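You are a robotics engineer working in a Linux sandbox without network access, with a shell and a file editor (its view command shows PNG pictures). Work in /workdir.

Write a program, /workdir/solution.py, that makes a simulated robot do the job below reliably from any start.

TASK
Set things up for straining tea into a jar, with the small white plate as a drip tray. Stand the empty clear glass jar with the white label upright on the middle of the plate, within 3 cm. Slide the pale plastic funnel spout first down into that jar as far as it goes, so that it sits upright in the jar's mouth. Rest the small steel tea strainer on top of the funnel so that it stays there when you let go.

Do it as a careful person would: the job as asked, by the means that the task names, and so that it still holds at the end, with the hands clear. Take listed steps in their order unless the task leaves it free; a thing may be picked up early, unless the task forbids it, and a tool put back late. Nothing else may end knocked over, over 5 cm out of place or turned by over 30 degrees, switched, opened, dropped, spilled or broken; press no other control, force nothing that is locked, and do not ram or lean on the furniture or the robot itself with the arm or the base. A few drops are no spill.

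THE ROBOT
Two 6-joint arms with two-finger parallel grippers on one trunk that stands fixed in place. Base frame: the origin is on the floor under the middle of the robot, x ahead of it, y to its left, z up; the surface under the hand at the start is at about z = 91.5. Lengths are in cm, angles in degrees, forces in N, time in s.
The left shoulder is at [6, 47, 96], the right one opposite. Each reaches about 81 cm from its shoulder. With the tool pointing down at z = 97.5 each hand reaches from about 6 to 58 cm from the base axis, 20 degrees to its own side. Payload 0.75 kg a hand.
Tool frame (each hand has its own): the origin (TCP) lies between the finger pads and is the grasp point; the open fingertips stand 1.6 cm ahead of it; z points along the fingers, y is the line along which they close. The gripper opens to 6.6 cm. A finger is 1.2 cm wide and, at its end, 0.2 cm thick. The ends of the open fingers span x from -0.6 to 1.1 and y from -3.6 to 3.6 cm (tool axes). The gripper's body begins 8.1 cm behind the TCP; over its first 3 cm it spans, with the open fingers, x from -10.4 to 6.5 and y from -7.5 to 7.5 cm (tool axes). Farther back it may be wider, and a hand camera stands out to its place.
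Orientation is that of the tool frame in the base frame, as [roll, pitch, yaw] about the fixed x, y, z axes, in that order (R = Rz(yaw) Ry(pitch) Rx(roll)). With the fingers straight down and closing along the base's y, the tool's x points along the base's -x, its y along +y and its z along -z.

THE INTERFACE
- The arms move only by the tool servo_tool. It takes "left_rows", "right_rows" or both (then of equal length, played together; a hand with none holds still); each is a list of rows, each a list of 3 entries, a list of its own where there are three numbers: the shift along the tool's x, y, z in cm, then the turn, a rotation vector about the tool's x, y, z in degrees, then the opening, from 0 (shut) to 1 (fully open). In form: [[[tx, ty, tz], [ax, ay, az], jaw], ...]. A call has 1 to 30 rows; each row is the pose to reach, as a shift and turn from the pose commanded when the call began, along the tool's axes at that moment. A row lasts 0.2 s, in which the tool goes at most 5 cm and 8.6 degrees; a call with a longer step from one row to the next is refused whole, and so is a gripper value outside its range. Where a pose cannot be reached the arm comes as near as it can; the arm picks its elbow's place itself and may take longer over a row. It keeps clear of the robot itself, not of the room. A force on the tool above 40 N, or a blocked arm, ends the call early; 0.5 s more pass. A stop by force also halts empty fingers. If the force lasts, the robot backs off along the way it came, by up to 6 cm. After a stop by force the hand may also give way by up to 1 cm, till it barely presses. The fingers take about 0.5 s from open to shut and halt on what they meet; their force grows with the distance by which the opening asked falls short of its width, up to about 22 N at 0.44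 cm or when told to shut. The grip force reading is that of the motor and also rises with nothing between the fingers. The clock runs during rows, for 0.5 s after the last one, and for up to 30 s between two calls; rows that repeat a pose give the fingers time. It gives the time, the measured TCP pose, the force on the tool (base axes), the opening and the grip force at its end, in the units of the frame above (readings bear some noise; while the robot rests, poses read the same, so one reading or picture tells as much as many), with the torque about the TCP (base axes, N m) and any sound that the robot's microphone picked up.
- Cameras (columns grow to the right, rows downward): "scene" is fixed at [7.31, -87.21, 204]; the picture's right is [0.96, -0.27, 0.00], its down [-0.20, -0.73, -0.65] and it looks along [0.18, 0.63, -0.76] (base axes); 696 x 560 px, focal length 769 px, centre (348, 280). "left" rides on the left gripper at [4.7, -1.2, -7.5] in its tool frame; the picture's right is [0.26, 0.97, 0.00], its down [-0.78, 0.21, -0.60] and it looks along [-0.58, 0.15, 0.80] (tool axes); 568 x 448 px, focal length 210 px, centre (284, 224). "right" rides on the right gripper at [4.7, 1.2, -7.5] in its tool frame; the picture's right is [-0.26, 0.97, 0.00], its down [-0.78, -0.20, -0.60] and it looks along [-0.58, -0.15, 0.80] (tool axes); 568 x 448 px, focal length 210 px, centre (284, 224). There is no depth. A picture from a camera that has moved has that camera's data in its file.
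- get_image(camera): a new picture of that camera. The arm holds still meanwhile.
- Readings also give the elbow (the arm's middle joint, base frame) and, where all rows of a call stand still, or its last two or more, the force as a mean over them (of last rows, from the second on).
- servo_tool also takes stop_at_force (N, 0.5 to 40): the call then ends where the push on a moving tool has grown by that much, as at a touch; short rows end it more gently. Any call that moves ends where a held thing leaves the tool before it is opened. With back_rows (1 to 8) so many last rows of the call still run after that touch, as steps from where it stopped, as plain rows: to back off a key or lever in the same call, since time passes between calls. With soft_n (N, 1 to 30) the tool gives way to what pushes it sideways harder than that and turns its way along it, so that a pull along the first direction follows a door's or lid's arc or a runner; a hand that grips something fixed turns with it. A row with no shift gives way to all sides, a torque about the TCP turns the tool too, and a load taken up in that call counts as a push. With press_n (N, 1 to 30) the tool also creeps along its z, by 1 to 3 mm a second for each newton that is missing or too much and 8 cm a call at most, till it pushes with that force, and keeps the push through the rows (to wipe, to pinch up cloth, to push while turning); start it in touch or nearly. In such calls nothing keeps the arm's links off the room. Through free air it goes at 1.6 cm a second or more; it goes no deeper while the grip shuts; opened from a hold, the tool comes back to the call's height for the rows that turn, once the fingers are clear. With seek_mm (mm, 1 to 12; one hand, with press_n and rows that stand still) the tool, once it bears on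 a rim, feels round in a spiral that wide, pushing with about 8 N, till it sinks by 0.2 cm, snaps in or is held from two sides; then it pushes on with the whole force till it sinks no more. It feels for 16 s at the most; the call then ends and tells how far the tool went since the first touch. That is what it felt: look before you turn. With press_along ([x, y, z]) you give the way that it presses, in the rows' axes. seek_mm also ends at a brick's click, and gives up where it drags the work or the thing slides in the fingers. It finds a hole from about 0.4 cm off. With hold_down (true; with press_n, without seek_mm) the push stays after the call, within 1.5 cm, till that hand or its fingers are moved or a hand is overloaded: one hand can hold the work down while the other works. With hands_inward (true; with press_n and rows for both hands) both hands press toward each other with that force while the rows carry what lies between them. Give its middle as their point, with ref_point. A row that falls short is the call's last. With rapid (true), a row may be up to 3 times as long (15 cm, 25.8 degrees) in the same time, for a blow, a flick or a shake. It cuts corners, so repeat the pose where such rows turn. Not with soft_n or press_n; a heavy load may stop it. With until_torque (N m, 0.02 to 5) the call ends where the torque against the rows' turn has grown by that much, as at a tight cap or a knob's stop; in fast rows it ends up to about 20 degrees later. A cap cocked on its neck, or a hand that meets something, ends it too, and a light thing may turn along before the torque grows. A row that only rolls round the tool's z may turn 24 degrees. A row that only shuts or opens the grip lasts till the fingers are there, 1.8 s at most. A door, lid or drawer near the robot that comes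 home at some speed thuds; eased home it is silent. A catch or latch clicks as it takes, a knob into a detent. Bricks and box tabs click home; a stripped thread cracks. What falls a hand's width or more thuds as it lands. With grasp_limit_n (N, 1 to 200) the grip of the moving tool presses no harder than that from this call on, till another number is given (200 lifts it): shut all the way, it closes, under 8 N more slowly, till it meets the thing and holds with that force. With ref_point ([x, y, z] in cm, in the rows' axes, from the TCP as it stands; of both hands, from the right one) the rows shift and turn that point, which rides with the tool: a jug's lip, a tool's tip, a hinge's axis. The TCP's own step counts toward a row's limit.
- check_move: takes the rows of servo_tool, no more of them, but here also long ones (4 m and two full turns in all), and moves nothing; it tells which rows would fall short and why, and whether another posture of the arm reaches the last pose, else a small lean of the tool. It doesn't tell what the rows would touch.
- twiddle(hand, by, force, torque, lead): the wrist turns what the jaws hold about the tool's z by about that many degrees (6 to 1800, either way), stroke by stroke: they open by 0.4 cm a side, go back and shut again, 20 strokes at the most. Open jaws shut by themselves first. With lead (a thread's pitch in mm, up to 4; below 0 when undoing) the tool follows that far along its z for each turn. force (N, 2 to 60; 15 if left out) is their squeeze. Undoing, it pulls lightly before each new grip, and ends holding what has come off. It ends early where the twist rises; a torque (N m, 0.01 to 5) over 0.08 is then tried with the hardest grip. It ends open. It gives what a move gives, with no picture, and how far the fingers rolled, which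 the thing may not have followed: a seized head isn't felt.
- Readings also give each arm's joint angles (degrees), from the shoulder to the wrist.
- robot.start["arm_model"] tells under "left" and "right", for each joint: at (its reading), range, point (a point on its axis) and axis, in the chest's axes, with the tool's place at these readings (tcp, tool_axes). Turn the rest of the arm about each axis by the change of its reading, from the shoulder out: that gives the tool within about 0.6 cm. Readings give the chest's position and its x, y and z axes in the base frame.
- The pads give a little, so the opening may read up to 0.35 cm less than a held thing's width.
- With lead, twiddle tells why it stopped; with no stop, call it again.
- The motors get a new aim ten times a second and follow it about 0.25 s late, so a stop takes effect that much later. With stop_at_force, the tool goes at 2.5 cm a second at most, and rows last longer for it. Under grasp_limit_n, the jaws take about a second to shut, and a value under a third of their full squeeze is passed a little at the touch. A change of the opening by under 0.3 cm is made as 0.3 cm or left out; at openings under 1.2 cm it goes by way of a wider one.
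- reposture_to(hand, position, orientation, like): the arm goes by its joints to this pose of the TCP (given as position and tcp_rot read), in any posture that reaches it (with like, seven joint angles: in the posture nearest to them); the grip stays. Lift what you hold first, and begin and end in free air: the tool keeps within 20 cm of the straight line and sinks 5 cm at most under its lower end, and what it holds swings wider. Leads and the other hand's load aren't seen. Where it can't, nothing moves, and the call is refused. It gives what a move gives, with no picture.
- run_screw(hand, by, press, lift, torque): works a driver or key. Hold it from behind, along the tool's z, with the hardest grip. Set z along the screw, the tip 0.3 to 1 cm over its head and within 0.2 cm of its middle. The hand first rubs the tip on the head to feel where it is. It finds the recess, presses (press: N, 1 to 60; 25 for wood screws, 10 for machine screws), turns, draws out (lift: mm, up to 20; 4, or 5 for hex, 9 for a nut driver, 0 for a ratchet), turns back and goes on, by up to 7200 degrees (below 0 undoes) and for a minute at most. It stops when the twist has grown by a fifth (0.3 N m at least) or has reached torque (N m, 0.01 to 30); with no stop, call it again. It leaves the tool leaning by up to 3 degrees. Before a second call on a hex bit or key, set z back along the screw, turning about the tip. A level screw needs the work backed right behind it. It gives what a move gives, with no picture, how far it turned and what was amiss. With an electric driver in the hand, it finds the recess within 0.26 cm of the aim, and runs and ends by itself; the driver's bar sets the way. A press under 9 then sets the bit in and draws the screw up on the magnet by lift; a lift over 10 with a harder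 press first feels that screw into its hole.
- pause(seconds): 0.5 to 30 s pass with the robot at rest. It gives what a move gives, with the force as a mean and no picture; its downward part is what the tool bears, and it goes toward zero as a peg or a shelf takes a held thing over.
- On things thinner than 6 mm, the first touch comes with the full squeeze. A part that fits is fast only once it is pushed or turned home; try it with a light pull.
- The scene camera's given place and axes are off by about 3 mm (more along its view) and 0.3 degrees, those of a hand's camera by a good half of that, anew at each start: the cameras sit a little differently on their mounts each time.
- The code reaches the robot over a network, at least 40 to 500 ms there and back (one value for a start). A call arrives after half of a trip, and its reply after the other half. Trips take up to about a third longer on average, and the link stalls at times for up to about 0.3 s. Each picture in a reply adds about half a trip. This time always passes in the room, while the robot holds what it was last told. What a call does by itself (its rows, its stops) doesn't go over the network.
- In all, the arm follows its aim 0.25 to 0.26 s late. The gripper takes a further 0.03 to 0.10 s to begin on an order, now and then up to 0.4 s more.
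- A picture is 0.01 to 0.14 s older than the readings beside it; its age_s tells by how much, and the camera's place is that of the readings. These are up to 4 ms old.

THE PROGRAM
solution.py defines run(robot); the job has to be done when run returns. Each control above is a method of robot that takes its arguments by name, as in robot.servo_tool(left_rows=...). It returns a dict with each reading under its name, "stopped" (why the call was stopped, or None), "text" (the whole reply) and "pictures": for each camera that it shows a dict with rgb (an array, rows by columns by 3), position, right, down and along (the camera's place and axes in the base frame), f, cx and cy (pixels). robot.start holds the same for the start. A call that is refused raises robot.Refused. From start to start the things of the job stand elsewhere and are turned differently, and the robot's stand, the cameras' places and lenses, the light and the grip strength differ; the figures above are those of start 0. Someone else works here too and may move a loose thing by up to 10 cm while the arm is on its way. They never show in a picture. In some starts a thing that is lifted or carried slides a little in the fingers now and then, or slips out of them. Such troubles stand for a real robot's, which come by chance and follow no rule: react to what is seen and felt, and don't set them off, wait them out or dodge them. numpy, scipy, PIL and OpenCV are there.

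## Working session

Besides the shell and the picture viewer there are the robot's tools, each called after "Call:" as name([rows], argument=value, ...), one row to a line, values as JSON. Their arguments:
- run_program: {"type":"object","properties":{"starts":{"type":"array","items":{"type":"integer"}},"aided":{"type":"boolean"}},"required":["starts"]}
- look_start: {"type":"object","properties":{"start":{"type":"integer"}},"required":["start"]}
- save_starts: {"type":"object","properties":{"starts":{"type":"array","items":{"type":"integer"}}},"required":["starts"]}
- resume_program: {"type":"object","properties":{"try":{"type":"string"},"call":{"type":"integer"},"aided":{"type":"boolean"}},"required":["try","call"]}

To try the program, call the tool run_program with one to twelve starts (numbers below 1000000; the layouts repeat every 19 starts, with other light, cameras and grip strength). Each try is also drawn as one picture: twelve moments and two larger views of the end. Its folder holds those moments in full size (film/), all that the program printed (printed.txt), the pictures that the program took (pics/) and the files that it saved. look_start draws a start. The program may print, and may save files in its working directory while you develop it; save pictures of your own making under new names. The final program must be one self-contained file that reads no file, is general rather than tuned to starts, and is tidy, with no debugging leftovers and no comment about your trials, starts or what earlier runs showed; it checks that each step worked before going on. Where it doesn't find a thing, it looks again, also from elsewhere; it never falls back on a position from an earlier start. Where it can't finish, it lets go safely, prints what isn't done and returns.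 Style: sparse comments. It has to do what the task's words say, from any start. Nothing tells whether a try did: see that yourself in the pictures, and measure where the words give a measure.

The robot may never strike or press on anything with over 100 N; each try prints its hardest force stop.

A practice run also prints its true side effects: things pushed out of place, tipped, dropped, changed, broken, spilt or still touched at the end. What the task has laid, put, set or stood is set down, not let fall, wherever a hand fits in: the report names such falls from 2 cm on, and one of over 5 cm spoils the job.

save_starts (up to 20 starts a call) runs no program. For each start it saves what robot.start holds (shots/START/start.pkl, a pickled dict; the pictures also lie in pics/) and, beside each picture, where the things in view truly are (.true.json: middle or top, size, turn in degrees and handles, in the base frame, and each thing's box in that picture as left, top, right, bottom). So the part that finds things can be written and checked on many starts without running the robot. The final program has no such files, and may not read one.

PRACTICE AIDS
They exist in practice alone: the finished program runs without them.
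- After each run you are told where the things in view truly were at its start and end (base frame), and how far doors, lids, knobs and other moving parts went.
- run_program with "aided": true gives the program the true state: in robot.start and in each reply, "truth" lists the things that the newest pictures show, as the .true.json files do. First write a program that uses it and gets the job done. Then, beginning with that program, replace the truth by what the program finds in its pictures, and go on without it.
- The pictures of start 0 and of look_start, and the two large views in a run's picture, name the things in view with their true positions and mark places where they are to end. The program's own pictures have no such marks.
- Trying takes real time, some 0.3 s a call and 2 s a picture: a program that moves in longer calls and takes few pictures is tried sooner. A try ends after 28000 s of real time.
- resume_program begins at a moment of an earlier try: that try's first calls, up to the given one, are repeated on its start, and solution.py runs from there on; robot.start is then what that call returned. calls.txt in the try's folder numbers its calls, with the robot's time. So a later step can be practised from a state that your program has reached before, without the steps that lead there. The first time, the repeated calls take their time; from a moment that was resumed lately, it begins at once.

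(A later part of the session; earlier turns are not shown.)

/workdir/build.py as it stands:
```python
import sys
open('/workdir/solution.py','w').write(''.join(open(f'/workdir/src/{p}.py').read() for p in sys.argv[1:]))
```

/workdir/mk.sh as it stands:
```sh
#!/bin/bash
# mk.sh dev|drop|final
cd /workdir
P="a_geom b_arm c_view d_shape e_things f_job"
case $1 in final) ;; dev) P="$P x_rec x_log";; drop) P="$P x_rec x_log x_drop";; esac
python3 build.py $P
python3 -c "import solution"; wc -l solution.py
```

Call:
run_program(starts=[114,115,116,117,118,119,120])

```text
start 114: the program ran to its end; ended at 324 s after 134 calls; force stops 0; side effects: none; picture: runs/023_start114/film.png
truly, at the start (base frame, cm): glass jar middle [42.1, 18.6, 96.7], turned -9.0 degrees; side plate middle [36.0, 0.0, 92.0], turned -90.0 degrees; funnel middle [41.0, -18.0, 99.0], turned -90.0 degrees; glass jar top [42.1, 18.6, 91.4], turned -9.0 degrees; tea strainer middle [29.4, 23.7, 93.4], turned 95.0 degrees; blender plug middle [51.2, 5.7, 92.7], turned -58.0 degrees; tumbler middle [41.0, -18.0, 95.6], turned -90.0 degrees; scouring sponge middle [48.0, 31.0, 92.4]; tomato middle [65.7, 14.0, 112.0], turned 61.0 degrees; tomato middle [55.4, 27.4, 95.4], turned 110.0 degrees; cooling rack middle [62.8, -64.7, 95.7], turned -90.0 degrees; tomato middle [66.0, 20.2, 112.2], turned 9.0 degrees; rye loaf middle [65.0, -64.6, 103.0]; salt lid middle [57.8, -11.2, 104.8], turned -142.0 degrees; lime middle [59.6, 21.2, 96.0], turned -89.0 degrees; apricot middle [54.3, 31.6, 94.9], turned -90.0 degrees
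truly, at the end (base frame, cm): glass jar middle [36.0, -0.2, 97.3], turned -9.0 degrees; side plate middle [36.0, 0.0, 92.0], turned -90.0 degrees; funnel middle [35.8, -0.1, 99.6], turned -87.0 degrees; glass jar top [36.0, -0.2, 92.0], turned -9.0 degrees; tea strainer middle [33.6, 2.9, 106.7], turned -50.0 degrees; rear left ring knob middle [26.4, -59.6, 81.2], turned to 0.0 degrees (shut 0.0, open 180.0); front right ring knob middle [26.4, -52.4, 81.2], turned to 0.0 degrees (shut 0.0, open 180.0); rear right ring knob middle [26.4, -66.8, 81.2], turned to 0.0 degrees (shut 0.0, open 180.0); front left ring knob middle [26.4, -45.2, 81.2], turned to 0.0 degrees (shut 0.0, open 180.0); oven heat knob middle [26.4, -74.0, 81.2], turned to 0.0 degrees (shut 0.0, open 220.0); oven lamp knob middle [26.4, -81.2, 81.2], turned to 0.0 degrees (shut 0.0, open 60.0); teapot lid middle [52.8, 71.6, 92.5], turned -80.0 degrees
truly, parts that move: cutlery drawer slides from 0 (shut) to 370 (open) mm: 0 at the start, 0 to 0 on the way, 0 at the end; front left ring knob turns from 0 (shut) to 180 (open) degrees: 0 at the start, 0 to 0 on the way, 0 at the end; front right ring knob turns from 0 (shut) to 180 (open) degrees: 0 at the start, 0 to 0 on the way, 0 at the end; rear left ring knob turns from 0 (shut) to 180 (open) degrees: 0 at the start, 0 to 0 on the way, 0 at the end; utensil drawer slides from 0 (shut) to 370 (open) mm: 0 at the start, 0 to 0 on the way, 0 at the end; blender button slides from 0 (shut) to 2 (open) mm: -0 at the start, -0 to -0 on the way, -0 at the end; hood fan button slides from 0 (shut) to 2 (open) mm: -0 at the start, -0 to -0 on the way, -0 at the end; rear right ring knob turns from 0 (shut) to 180 (open) degrees: 0 at the start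, 0 to 0 on the way, 0 at the end
Trying again: the strainer is not where it was.

start 115: the program ran to its end; ended at 348 s after 150 calls; force stops 0; side effects: none; picture: runs/023_start115/film.png
truly, at the start (base frame, cm): glass jar middle [47.8, 22.6, 96.7], turned 62.0 degrees; side plate middle [41.0, 5.0, 92.0], turned -90.0 degrees; funnel middle [46.0, -13.0, 99.0], turned -90.0 degrees; glass jar top [47.8, 22.6, 91.4], turned 62.0 degrees; tea strainer middle [35.0, 31.3, 93.4], turned -83.0 degrees; front right ring knob middle [31.4, -47.4, 81.2], turned to 0.0 degrees (shut 0.0, open 180.0); front left ring knob middle [31.4, -40.2, 81.2], turned to 0.0 degrees (shut 0.0, open 180.0); rear left ring knob middle [31.4, -54.6, 81.2], turned to 0.0 degrees (shut 0.0, open 180.0); rear right ring knob middle [31.4, -61.8, 81.2], turned to 0.0 degrees (shut 0.0, open 180.0); blender plug middle [56.2, 10.7, 92.7], turned -58.0 degrees; scouring sponge middle [53.0, 36.0, 92.4]; tomato middle [60.4, 32.4, 95.4], turned 110.0 degrees; oven heat knob middle [31.4, -69.0, 81.2], turned to 0.0 degrees (shut 0.0, open 220.0); apricot middle [59.3, 36.6, 94.9], turned -90.0 degrees; tomato middle [70.7, 19.0, 112.0], turned 61.0 degrees; tomato middle [71.0, 25.2, 112.2], turned 9.0 degrees
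truly, at the end (base frame, cm): glass jar middle [40.7, 4.8, 97.3], turned 30.0 degrees; side plate middle [41.0, 5.0, 92.0], turned -90.0 degrees; funnel middle [40.8, 4.6, 99.6], turned -84.0 degrees; glass jar top [40.7, 4.8, 92.0], turned 30.0 degrees; tea strainer middle [38.6, 8.4, 106.4], turned -60.0 degrees; rear right ring knob middle [31.4, -61.8, 81.2], turned to 0.0 degrees (shut 0.0, open 180.0); rear left ring knob middle [31.4, -54.6, 81.2], turned to 0.0 degrees (shut 0.0, open 180.0); oven heat knob middle [31.4, -69.0, 81.2], turned to 0.0 degrees (shut 0.0, open 220.0); front right ring knob middle [31.4, -47.4, 81.2], turned to 0.0 degrees (shut 0.0, open 180.0); oven lamp knob middle [31.4, -76.2, 81.2], turned to 0.0 degrees (shut 0.0, open 60.0); front left ring knob middle [31.4, -40.2, 81.2], turned to 0.0 degrees (shut 0.0, open 180.0)
truly, parts that move: front right ring knob turns from 0 (shut) to 180 (open) degrees: 0 at the start, 0 to 0 on the way, 0 at the end; front left ring knob turns from 0 (shut) to 180 (open) degrees: 0 at the start, 0 to 0 on the way, 0 at the end; rear left ring knob turns from 0 (shut) to 180 (open) degrees: 0 at the start, 0 to 0 on the way, 0 at the end; rear right ring knob turns from 0 (shut) to 180 (open) degrees: 0 at the start, 0 to 0 on the way, 0 at the end; oven heat knob turns from 0 (shut) to 220 (open) degrees: 0 at the start, 0 to 0 on the way, 0 at the end; oven lamp knob turns from 0 (shut) to 60 (open) degrees: 0 at the start, 0 to 0 on the way, 0 at the end; utensil drawer slides from 0 (shut) to 370 (open) mm: 0 at the start, 0 to 0 on the way, 0 at the end; blender button slides from 0 (shut) to 2 (open) mm: -0 at the start, -0 to -0 on the way, -0 at the end
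Trying again: the jar slipped.

start 116: the program ran to its end; ended at 367 s after 152 calls; force stops 0; side effects: none; picture: runs/023_start116/film.png
truly, at the start (base frame, cm): glass jar middle [43.1, 17.3, 96.7], turned 12.0 degrees; side plate middle [36.0, 0.0, 92.0], turned -90.0 degrees; funnel middle [41.0, -18.0, 99.0], turned -90.0 degrees; glass jar top [43.1, 17.3, 91.4], turned 12.0 degrees; tea strainer middle [29.7, 27.5, 93.4], turned -92.0 degrees; blender plug middle [51.2, 5.7, 92.7], turned -58.0 degrees; tumbler middle [41.0, -18.0, 95.6], turned -90.0 degrees; scouring sponge middle [48.0, 31.0, 92.4]; tomato middle [65.7, 14.0, 112.0], turned 61.0 degrees; tomato middle [55.4, 27.4, 95.4], turned 110.0 degrees; cooling rack middle [62.8, -64.7, 95.7], turned -90.0 degrees; tomato middle [66.0, 20.2, 112.2], turned 9.0 degrees; lime middle [59.6, 21.2, 96.0], turned -89.0 degrees; rye loaf middle [65.0, -64.6, 103.0]; salt lid middle [57.8, -11.2, 104.8], turned -142.0 degrees; apricot middle [54.3, 31.6, 94.9], turned -90.0 degrees
truly, at the end (base frame, cm): glass jar middle [35.6, -0.1, 97.3], turned 15.0 degrees; side plate middle [36.0, 0.0, 92.0], turned -90.0 degrees; funnel middle [35.8, -0.4, 99.6], turned -92.0 degrees; tea strainer middle [33.2, 3.4, 106.2], turned -60.0 degrees; rear left ring knob middle [26.4, -59.6, 81.2], turned to 0.0 degrees (shut 0.0, open 180.0); rear right ring knob middle [26.4, -66.8, 81.2], turned to 0.0 degrees (shut 0.0, open 180.0); front right ring knob middle [26.4, -52.4, 81.2], turned to 0.0 degrees (shut 0.0, open 180.0); oven heat knob middle [26.4, -74.0, 81.2], turned to 0.0 degrees (shut 0.0, open 220.0); front left ring knob middle [26.4, -45.2, 81.2], turned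 to 0.0 degrees (shut 0.0, open 180.0); oven lamp knob middle [26.4, -81.2, 81.2], turned to 0.0 degrees (shut 0.0, open 60.0); teapot lid middle [52.8, 71.6, 92.5], turned -80.0 degrees
truly, parts that move: front left ring knob turns from 0 (shut) to 180 (open) degrees: 0 at the start, 0 to 0 on the way, 0 at the end; front right ring knob turns from 0 (shut) to 180 (open) degrees: 0 at the start, 0 to 0 on the way, 0 at the end; utensil drawer slides from 0 (shut) to 370 (open) mm: 0 at the start, 0 to 0 on the way, 0 at the end; blender button slides from 0 (shut) to 2 (open) mm: -0 at the start, -0 to -0 on the way, -0 at the end; cutlery drawer slides from 0 (shut) to 370 (open) mm: 0 at the start, 0 to 0 on the way, 0 at the end; rear left ring knob turns from 0 (shut) to 180 (open) degrees: 0 at the start, 0 to 0 on the way, 0 at the end; rear right ring knob turns from 0 (shut) to 180 (open) degrees: 0 at the start, 0 to 0 on the way, 0 at the end; oven heat knob turns from 0 (shut) to 220 (open) degrees: 0 at the start, 0 to 0 on the way, 0 at the end

start 117: the program ran to its end; ended at 290 s after 115 calls; force stops 0; side effects: none; picture: runs/023_start117/film.png
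truly, at the start (base frame, cm): glass jar middle [47.9, 24.2, 96.7], turned -84.0 degrees; side plate middle [41.0, 5.0, 92.0], turned -90.0 degrees; funnel middle [46.0, -13.0, 99.0], turned -90.0 degrees; glass jar top [47.9, 24.2, 91.4], turned -84.0 degrees; tea strainer middle [36.8, 26.1, 93.4], turned 92.0 degrees; front right ring knob middle [31.4, -47.4, 81.2], turned to 0.0 degrees (shut 0.0, open 180.0); front left ring knob middle [31.4, -40.2, 81.2], turned to 0.0 degrees (shut 0.0, open 180.0); rear left ring knob middle [31.4, -54.6, 81.2], turned to 0.0 degrees (shut 0.0, open 180.0); rear right ring knob middle [31.4, -61.8, 81.2], turned to 0.0 degrees (shut 0.0, open 180.0); scouring sponge middle [53.0, 36.0, 92.4]; blender plug middle [56.2, 10.7, 92.7], turned -58.0 degrees; oven heat knob middle [31.4, -69.0, 81.2], turned to 0.0 degrees (shut 0.0, open 220.0); tomato middle [60.4, 32.4, 95.4], turned 110.0 degrees; apricot middle [59.3, 36.6, 94.9], turned -90.0 degrees; tomato middle [70.7, 19.0, 112.0], turned 61.0 degrees; lime middle [64.6, 26.2, 96.0], turned -89.0 degrees
truly, at the end (base frame, cm): glass jar middle [40.7, 5.0, 97.3], turned -32.0 degrees; side plate middle [41.0, 5.0, 92.0], turned -90.0 degrees; funnel middle [40.9, 4.7, 99.6], turned -93.0 degrees; glass jar top [40.7, 5.0, 92.0], turned -32.0 degrees; tea strainer middle [37.2, 7.2, 106.3], turned -31.0 degrees; rear right ring knob middle [31.4, -61.8, 81.2], turned to 0.0 degrees (shut 0.0, open 180.0); rear left ring knob middle [31.4, -54.6, 81.2], turned to 0.0 degrees (shut 0.0, open 180.0); oven heat knob middle [31.4, -69.0, 81.2], turned to 0.0 degrees (shut 0.0, open 220.0); front right ring knob middle [31.4, -47.4, 81.2], turned to 0.0 degrees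 (shut 0.0, open 180.0); oven lamp knob middle [31.4, -76.2, 81.2], turned to 0.0 degrees (shut 0.0, open 60.0); front left ring knob middle [31.4, -40.2, 81.2], turned to 0.0 degrees (shut 0.0, open 180.0)
truly, parts that move: front right ring knob turns from 0 (shut) to 180 (open) degrees: 0 at the start, 0 to 0 on the way, 0 at the end; front left ring knob turns from 0 (shut) to 180 (open) degrees: 0 at the start, 0 to 0 on the way, 0 at the end; rear left ring knob turns from 0 (shut) to 180 (open) degrees: 0 at the start, 0 to 0 on the way, 0 at the end; rear right ring knob turns from 0 (shut) to 180 (open) degrees: 0 at the start, 0 to 0 on the way, 0 at the end; oven heat knob turns from 0 (shut) to 220 (open) degrees: 0 at the start, 0 to 0 on the way, 0 at the end; oven lamp knob turns from 0 (shut) to 60 (open) degrees: 0 at the start, 0 to 0 on the way, 0 at the end; utensil drawer slides from 0 (shut) to 370 (open) mm: 0 at the start, 0 to 0 on the way, 0 at the end; blender button slides from 0 (shut) to 2 (open) mm: -0 at the start, -0 to -0 on the way, -0 at the end

start 118: the program ran to its end; ended at 272 s after 115 calls; force stops 0; side effects: none; picture: runs/023_start118/film.png
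truly, at the start (base frame, cm): glass jar middle [41.7, 23.8, 96.7], turned 91.0 degrees; side plate middle [32.9, 4.9, 92.0], turned -178.0 degrees; funnel middle [41.0, -13.0, 99.0], turned -90.0 degrees; glass jar top [41.7, 23.8, 91.4], turned 91.0 degrees; tea strainer middle [29.5, 26.4, 93.4], turned 72.0 degrees; blender plug middle [51.2, 10.7, 92.7], turned -58.0 degrees; scouring sponge middle [48.0, 36.0, 92.4]; tomato middle [55.4, 32.4, 95.4], turned 110.0 degrees; tomato middle [65.7, 19.0, 112.0], turned 61.0 degrees; cooling rack middle [62.8, -59.7, 95.7], turned -90.0 degrees; tomato middle [66.0, 25.2, 112.2], turned 9.0 degrees; rye loaf middle [65.0, -59.6, 103.0]; apricot middle [54.3, 36.6, 94.9], turned -90.0 degrees; lime middle [59.6, 26.2, 96.0], turned -89.0 degrees; enamel pan middle [63.1, -51.7, 94.9], turned 88.0 degrees; tumbler middle [41.0, -13.0, 95.6], turned -90.0 degrees
truly, at the end (base frame, cm): glass jar middle [32.6, 4.7, 97.3], turned 82.0 degrees; side plate middle [32.9, 4.9, 92.0], turned -178.0 degrees; funnel middle [32.8, 4.5, 99.6], turned -99.0 degrees; glass jar top [32.6, 4.7, 92.0], turned 82.0 degrees; tea strainer middle [28.7, 6.7, 106.3], turned -29.0 degrees; rear right ring knob middle [26.4, -61.8, 81.2], turned to 0.0 degrees (shut 0.0, open 180.0); rear left ring knob middle [26.4, -54.6, 81.2], turned to 0.0 degrees (shut 0.0, open 180.0); oven heat knob middle [26.4, -69.0, 81.2], turned to 0.0 degrees (shut 0.0, open 220.0); front right ring knob middle [26.4, -47.4, 81.2], turned to 0.0 degrees (shut 0.0, open 180.0); oven lamp knob middle [26.4, -76.2, 81.2], turned to 0.0 degrees (shut 0.0, open 60.0); front left ring knob middle [26.4, -40.2, 81.2], turned to 0.0 degrees (shut 0.0, open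 180.0); scouring sponge middle [48.0, 36.0, 92.4]
truly, parts that move: cutlery drawer slides from 0 (shut) to 370 (open) mm: 0 at the start, 0 to 0 on the way, 0 at the end; front left ring knob turns from 0 (shut) to 180 (open) degrees: 0 at the start, 0 to 0 on the way, 0 at the end; front right ring knob turns from 0 (shut) to 180 (open) degrees: 0 at the start, 0 to 0 on the way, 0 at the end; rear left ring knob turns from 0 (shut) to 180 (open) degrees: 0 at the start, 0 to 0 on the way, 0 at the end; utensil drawer slides from 0 (shut) to 370 (open) mm: 0 at the start, 0 to 0 on the way, 0 at the end; blender button slides from 0 (shut) to 2 (open) mm: -0 at the start, -0 to -0 on the way, -0 at the end; rear right ring knob turns from 0 (shut) to 180 (open) degrees: 0 at the start, 0 to 0 on the way, 0 at the end; oven heat knob turns from 0 (shut) to 220 (open) degrees: 0 at the start, 0 to 0 on the way, 0 at the end

start 119: the program ran to its end; ended at 444 s after 180 calls; force stops 0; side effects: none; picture: runs/023_start119/film.png
truly, at the start (base frame, cm): glass jar middle [47.8, 24.0, 96.7], turned 102.0 degrees; side plate middle [38.9, 4.6, 92.0], turned 6.0 degrees; funnel middle [46.0, -13.0, 99.0], turned -90.0 degrees; glass jar top [47.8, 24.0, 91.4], turned 102.0 degrees; tea strainer middle [36.1, 31.7, 93.4], turned -103.0 degrees; front right ring knob middle [31.4, -47.4, 81.2], turned to 0.0 degrees (shut 0.0, open 180.0); front left ring knob middle [31.4, -40.2, 81.2], turned to 0.0 degrees (shut 0.0, open 180.0); rear left ring knob middle [31.4, -54.6, 81.2], turned to 0.0 degrees (shut 0.0, open 180.0); rear right ring knob middle [31.4, -61.8, 81.2], turned to 0.0 degrees (shut 0.0, open 180.0); scouring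 sponge middle [53.0, 36.0, 92.4]; blender plug middle [56.2, 10.7, 92.7], turned -58.0 degrees; tomato middle [60.4, 32.4, 95.4], turned 110.0 degrees; oven heat knob middle [31.4, -69.0, 81.2], turned to 0.0 degrees (shut 0.0, open 220.0); apricot middle [59.3, 36.6, 94.9], turned -90.0 degrees; tomato middle [70.7, 19.0, 112.0], turned 61.0 degrees; lime middle [64.6, 26.2, 96.0], turned -89.0 degrees
truly, at the end (base frame, cm): glass jar middle [38.8, 4.8, 97.3], turned 106.0 degrees; side plate middle [38.9, 4.6, 92.0], turned 6.0 degrees; funnel middle [38.5, 4.9, 99.6], turned -84.0 degrees; glass jar top [38.8, 4.8, 92.0], turned 106.0 degrees; tea strainer middle [36.4, 7.8, 106.7], turned -49.0 degrees; rear right ring knob middle [31.4, -61.8, 81.2], turned to 0.0 degrees (shut 0.0, open 180.0); rear left ring knob middle [31.4, -54.6, 81.2], turned to 0.0 degrees (shut 0.0, open 180.0); oven heat knob middle [31.4, -69.0, 81.2], turned to 0.0 degrees (shut 0.0, open 220.0); front right ring knob middle [31.4, -47.4, 81.2], turned to 0.0 degrees (shut 0.0, open 180.0); oven lamp knob middle [31.4, -76.2, 81.2], turned to 0.0 degrees (shut 0.0, open 60.0); front left ring knob middle [31.4, -40.2, 81.2], turned to 0.0 degrees (shut 0.0, open 180.0)
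truly, parts that move: front right ring knob turns from 0 (shut) to 180 (open) degrees: 0 at the start, 0 to 0 on the way, 0 at the end; front left ring knob turns from 0 (shut) to 180 (open) degrees: 0 at the start, 0 to 0 on the way, 0 at the end; rear left ring knob turns from 0 (shut) to 180 (open) degrees: 0 at the start, 0 to 0 on the way, 0 at the end; rear right ring knob turns from 0 (shut) to 180 (open) degrees: 0 at the start, 0 to 0 on the way, 0 at the end; oven heat knob turns from 0 (shut) to 220 (open) degrees: 0 at the start, 0 to 0 on the way, 0 at the end; oven lamp knob turns from 0 (shut) to 60 (open) degrees: 0 at the start, 0 to 0 on the way, 0 at the end; utensil drawer slides from 0 (shut) to 370 (open) mm: 0 at the start, 0 to 0 on the way, 0 at the end; blender button slides from 0 (shut) to 2 (open) mm: -0 at the start, -0 to -0 on the way, -0 at the end
Trying again: the jar slipped.
Trying again: the jar slipped.
Trying again: the jar slipped.

start 120: the program ran to its end; ended at 291 s after 120 calls; force stops 0; side effects: none; picture: runs/023_start120/film.png
truly, at the start (base frame, cm): glass jar middle [45.3, 7.4, 96.7], turned 174.0 degrees; side plate middle [41.0, -10.0, 92.0], turned -90.0 degrees; funnel middle [46.0, -28.0, 99.0], turned -90.0 degrees; glass jar top [45.3, 7.4, 91.4], turned 174.0 degrees; tea strainer middle [33.5, 17.6, 93.4], turned -93.0 degrees; tumbler middle [46.0, -28.0, 95.6], turned -90.0 degrees; salt lid middle [62.8, -21.2, 104.8], turned -142.0 degrees; salt canister middle [62.8, -21.2, 98.1], turned -142.0 degrees; blender plug middle [56.2, -4.3, 92.7], turned -58.0 degrees; teapot lid middle [57.8, 61.6, 92.5], turned -80.0 degrees; scouring sponge middle [53.0, 21.0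, 92.4]
truly, at the end (base frame, cm): glass jar middle [41.0, -10.1, 97.3], turned -162.0 degrees; side plate middle [41.0, -10.0, 92.0], turned -90.0 degrees; funnel middle [41.0, -10.2, 99.6], turned -88.0 degrees; glass jar top [41.0, -10.1, 92.0], turned -162.0 degrees; tea strainer middle [38.4, -7.0, 106.5], turned -50.0 degrees; front right ring knob middle [31.4, -62.4, 81.2], turned to 0.0 degrees (shut 0.0, open 180.0); front left ring knob middle [31.4, -55.2, 81.2], turned to 0.0 degrees (shut 0.0, open 180.0); rear left ring knob middle [31.4, -69.6, 81.2], turned to 0.0 degrees (shut 0.0, open 180.0); rear right ring knob middle [31.4, -76.8, 81.2], turned to 0.0 degrees (shut 0.0, open 180.0); oven heat knob middle [31.4, -84.0, 81.2], turned to 0.0 degrees (shut 0.0, open 220.0); teapot lid middle [57.8, 61.6, 92.5], turned -80.0 degrees; oven lamp knob middle [31.4, -91.2, 81.2], turned to 0.0 degrees (shut 0.0, open 60.0)
truly, parts that move: front right ring knob turns from 0 (shut) to 180 (open) degrees: 0 at the start, 0 to 0 on the way, 0 at the end; front left ring knob turns from 0 (shut) to 180 (open) degrees: 0 at the start, 0 to 0 on the way, 0 at the end; rear left ring knob turns from 0 (shut) to 180 (open) degrees: 0 at the start, 0 to 0 on the way, 0 at the end; rear right ring knob turns from 0 (shut) to 180 (open) degrees: 0 at the start, 0 to 0 on the way, 0 at the end; oven heat knob turns from 0 (shut) to 220 (open) degrees: 0 at the start, 0 to 0 on the way, 0 at the end; oven lamp knob turns from 0 (shut) to 60 (open) degrees: 0 at the start, 0 to 0 on the way, 0 at the end; utensil drawer slides from 0 (shut) to 370 (open) mm: 0 at the start, 0 to 0 on the way, 0 at the end; blender button slides from 0 (shut) to 2 (open) mm: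 -0 at the start, -0 to -0 on the way, -0 at the end
```

```bash
cd /workdir; ls runs/023_start119 runs/023_start119/film; cat runs/023_start119/calls.txt | sed -n 20,110p | awk '{printf "%s:%s:%s ", $1,$2,substr($4,1,1)}'; ls runs/023_start119/pics | grep png | tr '\n' ' '
```

```text
runs/023_start119:
calls.txt
film
film.png
pics
printed.txt
solution.py

runs/023_start119/film:
00_0s.png
01_30s.png
02_65s.png
03_93s.png
04_121s.png
05_162s.png
06_193s.png
07_256s.png
08_313s.png
09_366s.png
10_396s.png
11_444s.png
20:63.8:s 21:64.1:g 22:65.2:g 23:69.1:s 24:69.4:g 25:70.4:g 26:74.4:s 27:75.6:s 28:75.9:g 29:76.9:g 30:81.9:s 31:83.1:s 32:84.7:s 33:87.0:s 34:89.1:s 35:91.1:s 36:93.3:s 37:93.7:g 38:97.5:s 39:97.8:g 40:98.8:g 41:106.9:s 42:107.2:g 43:108.5:g 44:114.3:s 45:114.7:g 46:115.6:g 47:119.7:s 48:120.0:g 49:120.9:g 50:125.5:s 51:126.7:s 52:127.9:s 53:129.5:s 54:131.7:s 55:133.8:s 56:135.8:s 57:140.1:s 58:140.4:g 59:144.4:s 60:144.7:g 61:145.8:g 62:153.1:s 63:153.4:g 64:154.5:g 65:160.7:s 66:161.0:g 67:162.0:g 68:166.2:s 69:167.4:s 70:167.7:g 71:168.6:g 72:173.8:s 73:175.0:s 74:176.6:s 75:178.8:s 76:180.8:s 77:182.8:s 78:187.0:s 79:187.3:g 80:191.2:s 81:191.5:g 82:192.5:g 83:200.5:s 84:200.8:g 85:201.9:g 86:208.4:s 87:208.7:g 88:209.7:g 89:213.9:s 90:215.1:s 91:215.4:g 92:216.3:g 93:221.3:s 94:222.5:s 95:223.7:s 96:225.4:s 97:227.0:s 98:227.3:g 99:234.8:s 100:238.3:s 101:238.6:g 102:240.1:g 103:241.2:g 104:247.8:s 105:249.2:s 106:251.3:s 107:255.6:s 108:255.9:g 109:256.9:g 110:257.7:g 000_left.png 000_right.png 000_scene.png 004_scene.png 005_scene.png 007_left.png 010_left.png 012_left.png 016_right.png 019_right.png 021_right.png 024_scene.png 027_left.png 028_scene.png 030_left.png 031_scene.png 035_left.png 036_scene.png 047_left.png 049_left.png 050_scene.png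 053_left.png 054_scene.png 057_left.png 058_scene.png 060_left.png 061_scene.png 072_left.png 075_left.png 076_scene.png 078_left.png 079_scene.png 081_left.png 082_scene.png 085_left.png 086_scene.png 095_left.png 098_left.png 099_scene.png 101_left.png 102_scene.png 104_left.png 105_scene.png 108_left.png 109_scene.png 115_left.png 119_left.png 120_right.png 121_scene.png 127_left.png 128_right.png 129_scene.png 132_right.png 133_scene.png 135_right.png 136_scene.png 138_right.png 139_scene.png 145_right.png 149_right.png 150_left.png 151_scene.png 153_right.png 154_left.png 155_scene.png 160_left.png 161_right.png 162_scene.png 165_left.png 166_scene.png 168_left.png 169_scene.png 171_left.png 172_scene.png 177_left.png 183_left.png 184_right.png 185_scene.png 188_left.png 189_right.png 190_scene.png 197_left.png 198_right.png 199_scene.png 
```

View /workdir/runs/023_start119/film.png

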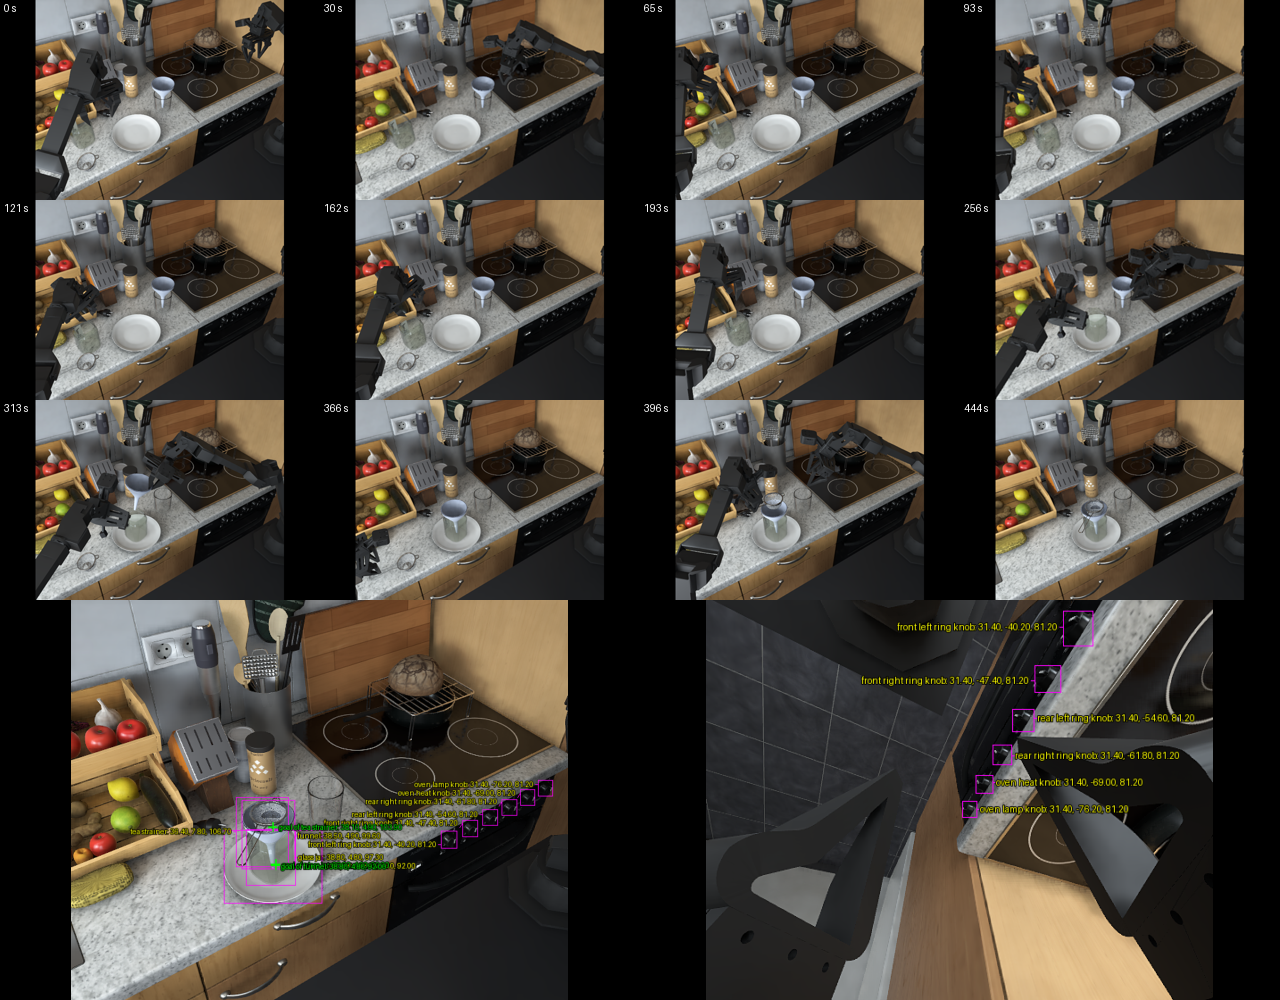

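```bash
cd /workdir && ./mk.sh dev
```

```text
1237 solution.py
```

Call:
run_program(starts=[119,115,116,117,118], aided=true)

```text
start 119: the program ran to its end; ended at 294 s after 115 calls; force stops 0; side effects: none; picture: runs/024_start119/film.png
truly, at the start (base frame, cm): glass jar middle [47.8, 24.0, 96.7], turned 102.0 degrees; side plate middle [38.9, 4.6, 92.0], turned 6.0 degrees; funnel middle [46.0, -13.0, 99.0], turned -90.0 degrees; glass jar top [47.8, 24.0, 91.4], turned 102.0 degrees; tea strainer middle [36.1, 31.7, 93.4], turned -103.0 degrees; front right ring knob middle [31.4, -47.4, 81.2], turned to 0.0 degrees (shut 0.0, open 180.0); front left ring knob middle [31.4, -40.2, 81.2], turned to 0.0 degrees (shut 0.0, open 180.0); rear left ring knob middle [31.4, -54.6, 81.2], turned to 0.0 degrees (shut 0.0, open 180.0); rear right ring knob middle [31.4, -61.8, 81.2], turned to 0.0 degrees (shut 0.0, open 180.0); scouring sponge middle [53.0, 36.0, 92.4]; blender plug middle [56.2, 10.7, 92.7], turned -58.0 degrees; tomato middle [60.4, 32.4, 95.4], turned 110.0 degrees; oven heat knob middle [31.4, -69.0, 81.2], turned to 0.0 degrees (shut 0.0, open 220.0); apricot middle [59.3, 36.6, 94.9], turned -90.0 degrees; tomato middle [70.7, 19.0, 112.0], turned 61.0 degrees; lime middle [64.6, 26.2, 96.0], turned -89.0 degrees
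truly, at the end (base frame, cm): glass jar middle [38.9, 4.9, 97.3], turned 99.0 degrees; side plate middle [38.9, 4.6, 92.0], turned 6.0 degrees; funnel middle [39.0, 5.0, 99.6], turned -75.0 degrees; glass jar top [38.9, 4.9, 92.0], turned 99.0 degrees; tea strainer middle [37.7, 8.7, 106.6], turned -70.0 degrees; rear right ring knob middle [31.4, -61.8, 81.2], turned to 0.0 degrees (shut 0.0, open 180.0); rear left ring knob middle [31.4, -54.6, 81.2], turned to 0.0 degrees (shut 0.0, open 180.0); oven heat knob middle [31.4, -69.0, 81.2], turned to 0.0 degrees (shut 0.0, open 220.0); front right ring knob middle [31.4, -47.4, 81.2], turned to 0.0 degrees (shut 0.0, open 180.0); oven lamp knob middle [31.4, -76.2, 81.2], turned to 0.0 degrees (shut 0.0, open 60.0); front left ring knob middle [31.4, -40.2, 81.2], turned to 0.0 degrees (shut 0.0, open 180.0)
truly, parts that move: front right ring knob turns from 0 (shut) to 180 (open) degrees: 0 at the start, 0 to 0 on the way, 0 at the end; front left ring knob turns from 0 (shut) to 180 (open) degrees: 0 at the start, 0 to 0 on the way, 0 at the end; rear left ring knob turns from 0 (shut) to 180 (open) degrees: 0 at the start, 0 to 0 on the way, 0 at the end; rear right ring knob turns from 0 (shut) to 180 (open) degrees: 0 at the start, 0 to 0 on the way, 0 at the end; oven heat knob turns from 0 (shut) to 220 (open) degrees: 0 at the start, 0 to 0 on the way, 0 at the end; oven lamp knob turns from 0 (shut) to 60 (open) degrees: 0 at the start, 0 to 0 on the way, 0 at the end; utensil drawer slides from 0 (shut) to 370 (open) mm: 0 at the start, 0 to 0 on the way, 0 at the end; blender button slides from 0 (shut) to 2 (open) mm: -0 at the start, -0 to -0 on the way, -0 at the end
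tilts [0, 0, 1, 15]

start 115: the program ran to its end; ended at 518 s after 222 calls; force stops 1, the hardest at 40 N; side effects: none; picture: runs/024_start115/film.png
truly, at the start (base frame, cm): glass jar middle [47.8, 22.6, 96.7], turned 62.0 degrees; side plate middle [41.0, 5.0, 92.0], turned -90.0 degrees; funnel middle [46.0, -13.0, 99.0], turned -90.0 degrees; glass jar top [47.8, 22.6, 91.4], turned 62.0 degrees; tea strainer middle [35.0, 31.3, 93.4], turned -83.0 degrees; front right ring knob middle [31.4, -47.4, 81.2], turned to 0.0 degrees (shut 0.0, open 180.0); front left ring knob middle [31.4, -40.2, 81.2], turned to 0.0 degrees (shut 0.0, open 180.0); rear left ring knob middle [31.4, -54.6, 81.2], turned to 0.0 degrees (shut 0.0, open 180.0); rear right ring knob middle [31.4, -61.8, 81.2], turned to 0.0 degrees (shut 0.0, open 180.0); blender plug middle [56.2, 10.7, 92.7], turned -58.0 degrees; scouring sponge middle [53.0, 36.0, 92.4]; tomato middle [60.4, 32.4, 95.4], turned 110.0 degrees; oven heat knob middle [31.4, -69.0, 81.2], turned to 0.0 degrees (shut 0.0, open 220.0); apricot middle [59.3, 36.6, 94.9], turned -90.0 degrees; tomato middle [70.7, 19.0, 112.0], turned 61.0 degrees; tomato middle [71.0, 25.2, 112.2], turned 9.0 degrees
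truly, at the end (base frame, cm): glass jar middle [40.9, 5.2, 97.3], turned 137.0 degrees; side plate middle [41.0, 5.0, 92.0], turned -90.0 degrees; funnel middle [41.1, 5.2, 99.6], turned -99.0 degrees; glass jar top [40.9, 5.2, 92.0], turned 137.0 degrees; tea strainer middle [40.3, 9.6, 106.5], turned -78.0 degrees; rear right ring knob middle [31.4, -61.8, 81.2], turned to 0.0 degrees (shut 0.0, open 180.0); rear left ring knob middle [31.4, -54.6, 81.2], turned to 0.0 degrees (shut 0.0, open 180.0); oven heat knob middle [31.4, -69.0, 81.2], turned to 0.0 degrees (shut 0.0, open 220.0); front right ring knob middle [31.4, -47.4, 81.2], turned to 0.0 degrees (shut 0.0, open 180.0); oven lamp knob middle [31.4, -76.2, 81.2], turned to 0.0 degrees (shut 0.0, open 60.0); front left ring knob middle [31.4, -40.2, 81.2], turned to 0.0 degrees (shut 0.0, open 180.0)
truly, parts that move: front right ring knob turns from 0 (shut) to 180 (open) degrees: 0 at the start, 0 to 0 on the way, 0 at the end; front left ring knob turns from 0 (shut) to 180 (open) degrees: 0 at the start, 0 to 0 on the way, 0 at the end; rear left ring knob turns from 0 (shut) to 180 (open) degrees: 0 at the start, 0 to 0 on the way, 0 at the end; rear right ring knob turns from 0 (shut) to 180 (open) degrees: 0 at the start, 0 to 0 on the way, 0 at the end; oven heat knob turns from 0 (shut) to 220 (open) degrees: 0 at the start, 0 to 0 on the way, 0 at the end; oven lamp knob turns from 0 (shut) to 60 (open) degrees: 0 at the start, 0 to 0 on the way, 0 at the end; utensil drawer slides from 0 (shut) to 370 (open) mm: 0 at the start, 0 to 0 on the way, 0 at the end; blender button slides from 0 (shut) to 2 (open) mm: -0 at the start, -0 to -0 on the way, -0 at the end
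Trying again: the strainer slipped.
Trying again: the strainer is not where it was.
Trying again: the fingers missed the strainer.
Trying again: the strainer needs a new grip.
tilts [0, 0, 3, 13]

start 116: the program ran to its end; ended at 275 s after 115 calls; force stops 0; side effects: none; picture: runs/024_start116/film.png
truly, at the start (base frame, cm): glass jar middle [43.1, 17.3, 96.7], turned 12.0 degrees; side plate middle [36.0, 0.0, 92.0], turned -90.0 degrees; funnel middle [41.0, -18.0, 99.0], turned -90.0 degrees; glass jar top [43.1, 17.3, 91.4], turned 12.0 degrees; tea strainer middle [29.7, 27.5, 93.4], turned -92.0 degrees; blender plug middle [51.2, 5.7, 92.7], turned -58.0 degrees; tumbler middle [41.0, -18.0, 95.6], turned -90.0 degrees; scouring sponge middle [48.0, 31.0, 92.4]; tomato middle [65.7, 14.0, 112.0], turned 61.0 degrees; tomato middle [55.4, 27.4, 95.4], turned 110.0 degrees; cooling rack middle [62.8, -64.7, 95.7], turned -90.0 degrees; tomato middle [66.0, 20.2, 112.2], turned 9.0 degrees; lime middle [59.6, 21.2, 96.0], turned -89.0 degrees; rye loaf middle [65.0, -64.6, 103.0]; salt lid middle [57.8, -11.2, 104.8], turned -142.0 degrees; apricot middle [54.3, 31.6, 94.9], turned -90.0 degrees
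truly, at the end (base frame, cm): glass jar middle [35.7, -0.1, 97.3], turned 14.0 degrees; side plate middle [36.0, 0.0, 92.0], turned -90.0 degrees; funnel middle [35.7, -0.2, 99.6], turned -88.0 degrees; glass jar top [35.7, -0.1, 92.0], turned 14.0 degrees; tea strainer middle [33.1, 3.0, 106.4], turned -50.0 degrees; rear left ring knob middle [26.4, -59.6, 81.2], turned to 0.0 degrees (shut 0.0, open 180.0); rear right ring knob middle [26.4, -66.8, 81.2], turned to 0.0 degrees (shut 0.0, open 180.0); front right ring knob middle [26.4, -52.4, 81.2], turned to 0.0 degrees (shut 0.0, open 180.0); oven heat knob middle [26.4, -74.0, 81.2], turned to 0.0 degrees (shut 0.0, open 220.0); front left ring knob middle [26.4, -45.2, 81.2], turned to 0.0 degrees (shut 0.0, open 180.0); oven lamp knob middle [26.4, -81.2, 81.2], turned to 0.0 degrees (shut 0.0, open 60.0); teapot lid middle [52.8, 71.6, 92.5], turned -80.0 degrees
truly, parts that move: cutlery drawer slides from 0 (shut) to 370 (open) mm: 0 at the start, 0 to 0 on the way, 0 at the end; front left ring knob turns from 0 (shut) to 180 (open) degrees: 0 at the start, 0 to 0 on the way, 0 at the end; front right ring knob turns from 0 (shut) to 180 (open) degrees: 0 at the start, 0 to 0 on the way, 0 at the end; utensil drawer slides from 0 (shut) to 370 (open) mm: 0 at the start, 0 to 0 on the way, 0 at the end; blender button slides from 0 (shut) to 2 (open) mm: -0 at the start, -0 to -0 on the way, -0 at the end; rear left ring knob turns from 0 (shut) to 180 (open) degrees: 0 at the start, 0 to 0 on the way, 0 at the end; rear right ring knob turns from 0 (shut) to 180 (open) degrees: 0 at the start, 0 to 0 on the way, 0 at the end; oven heat knob turns from 0 (shut) to 220 (open) degrees: 0 at the start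, 0 to 0 on the way, 0 at the end
tilts [0, 0, 2, 12]

start 117: the program ran to its end; ended at 276 s after 113 calls; force stops 0; side effects: none; picture: runs/024_start117/film.png
truly, at the start (base frame, cm): glass jar middle [47.9, 24.2, 96.7], turned -84.0 degrees; side plate middle [41.0, 5.0, 92.0], turned -90.0 degrees; funnel middle [46.0, -13.0, 99.0], turned -90.0 degrees; glass jar top [47.9, 24.2, 91.4], turned -84.0 degrees; tea strainer middle [36.8, 26.1, 93.4], turned 92.0 degrees; front right ring knob middle [31.4, -47.4, 81.2], turned to 0.0 degrees (shut 0.0, open 180.0); front left ring knob middle [31.4, -40.2, 81.2], turned to 0.0 degrees (shut 0.0, open 180.0); rear left ring knob middle [31.4, -54.6, 81.2], turned to 0.0 degrees (shut 0.0, open 180.0); rear right ring knob middle [31.4, -61.8, 81.2], turned to 0.0 degrees (shut 0.0, open 180.0); scouring sponge middle [53.0, 36.0, 92.4]; blender plug middle [56.2, 10.7, 92.7], turned -58.0 degrees; oven heat knob middle [31.4, -69.0, 81.2], turned to 0.0 degrees (shut 0.0, open 220.0); tomato middle [60.4, 32.4, 95.4], turned 110.0 degrees; apricot middle [59.3, 36.6, 94.9], turned -90.0 degrees; tomato middle [70.7, 19.0, 112.0], turned 61.0 degrees; lime middle [64.6, 26.2, 96.0], turned -89.0 degrees
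truly, at the end (base frame, cm): glass jar middle [40.6, 4.8, 97.3], turned -73.0 degrees; side plate middle [41.0, 5.0, 92.0], turned -90.0 degrees; funnel middle [40.5, 4.6, 99.6], turned -99.0 degrees; glass jar top [40.6, 4.8, 92.0], turned -73.0 degrees; tea strainer middle [36.7, 5.6, 106.5], turned -9.0 degrees; rear right ring knob middle [31.4, -61.8, 81.2], turned to 0.0 degrees (shut 0.0, open 180.0); rear left ring knob middle [31.4, -54.6, 81.2], turned to 0.0 degrees (shut 0.0, open 180.0); oven heat knob middle [31.4, -69.0, 81.2], turned to 0.0 degrees (shut 0.0, open 220.0); front right ring knob middle [31.4, -47.4, 81.2], turned to 0.0 degrees (shut 0.0, open 180.0); oven lamp knob middle [31.4, -76.2, 81.2], turned to 0.0 degrees (shut 0.0, open 60.0); front left ring knob middle [31.4, -40.2, 81.2], turned to 0.0 degrees (shut 0.0, open 180.0)
truly, parts that move: front right ring knob turns from 0 (shut) to 180 (open) degrees: 0 at the start, 0 to 0 on the way, 0 at the end; front left ring knob turns from 0 (shut) to 180 (open) degrees: 0 at the start, 0 to 0 on the way, 0 at the end; rear left ring knob turns from 0 (shut) to 180 (open) degrees: 0 at the start, 0 to 0 on the way, 0 at the end; rear right ring knob turns from 0 (shut) to 180 (open) degrees: 0 at the start, 0 to 0 on the way, 0 at the end; oven heat knob turns from 0 (shut) to 220 (open) degrees: 0 at the start, 0 to 0 on the way, 0 at the end; oven lamp knob turns from 0 (shut) to 60 (open) degrees: 0 at the start, 0 to 0 on the way, 0 at the end; utensil drawer slides from 0 (shut) to 370 (open) mm: 0 at the start, 0 to 0 on the way, 0 at the end; blender button slides from 0 (shut) to 2 (open) mm: -0 at the start, -0 to -0 on the way, -0 at the end
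tilts [0, 0, 2, 14]

start 118: the program ran to its end; ended at 263 s after 113 calls; force stops 0; side effects: none; picture: runs/024_start118/film.png
truly, at the start (base frame, cm): glass jar middle [41.7, 23.8, 96.7], turned 91.0 degrees; side plate middle [32.9, 4.9, 92.0], turned -178.0 degrees; funnel middle [41.0, -13.0, 99.0], turned -90.0 degrees; glass jar top [41.7, 23.8, 91.4], turned 91.0 degrees; tea strainer middle [29.5, 26.4, 93.4], turned 72.0 degrees; blender plug middle [51.2, 10.7, 92.7], turned -58.0 degrees; scouring sponge middle [48.0, 36.0, 92.4]; tomato middle [55.4, 32.4, 95.4], turned 110.0 degrees; tomato middle [65.7, 19.0, 112.0], turned 61.0 degrees; cooling rack middle [62.8, -59.7, 95.7], turned -90.0 degrees; tomato middle [66.0, 25.2, 112.2], turned 9.0 degrees; rye loaf middle [65.0, -59.6, 103.0]; apricot middle [54.3, 36.6, 94.9], turned -90.0 degrees; lime middle [59.6, 26.2, 96.0], turned -89.0 degrees; enamel pan middle [63.1, -51.7, 94.9], turned 88.0 degrees; tumbler middle [41.0, -13.0, 95.6], turned -90.0 degrees
truly, at the end (base frame, cm): glass jar middle [32.5, 5.0, 97.3], turned 88.0 degrees; side plate middle [32.9, 4.9, 92.0], turned -178.0 degrees; funnel middle [32.6, 4.9, 99.6], turned -95.0 degrees; glass jar top [32.5, 5.0, 92.0], turned 88.0 degrees; tea strainer middle [28.5, 6.1, 106.4], turned -20.0 degrees; rear right ring knob middle [26.4, -61.8, 81.2], turned to 0.0 degrees (shut 0.0, open 180.0); rear left ring knob middle [26.4, -54.6, 81.2], turned to 0.0 degrees (shut 0.0, open 180.0); oven heat knob middle [26.4, -69.0, 81.2], turned to 0.0 degrees (shut 0.0, open 220.0); front right ring knob middle [26.4, -47.4, 81.2], turned to 0.0 degrees (shut 0.0, open 180.0); oven lamp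 knob middle [26.4, -76.2, 81.2], turned to 0.0 degrees (shut 0.0, open 60.0); front left ring knob middle [26.4, -40.2, 81.2], turned to 0.0 degrees (shut 0.0, open 180.0); scouring sponge middle [48.0, 36.0, 92.4]
truly, parts that move: cutlery drawer slides from 0 (shut) to 370 (open) mm: 0 at the start, 0 to 0 on the way, 0 at the end; front left ring knob turns from 0 (shut) to 180 (open) degrees: 0 at the start, 0 to 0 on the way, 0 at the end; front right ring knob turns from 0 (shut) to 180 (open) degrees: 0 at the start, 0 to 0 on the way, 0 at the end; rear left ring knob turns from 0 (shut) to 180 (open) degrees: 0 at the start, 0 to 0 on the way, 0 at the end; utensil drawer slides from 0 (shut) to 370 (open) mm: 0 at the start, 0 to 0 on the way, 0 at the end; blender button slides from 0 (shut) to 2 (open) mm: -0 at the start, -0 to -0 on the way, -0 at the end; rear right ring knob turns from 0 (shut) to 180 (open) degrees: 0 at the start, 0 to 0 on the way, 0 at the end; oven heat knob turns from 0 (shut) to 220 (open) degrees: 0 at the start, 0 to 0 on the way, 0 at the end
tilts [0, 0, 2, 12]
```

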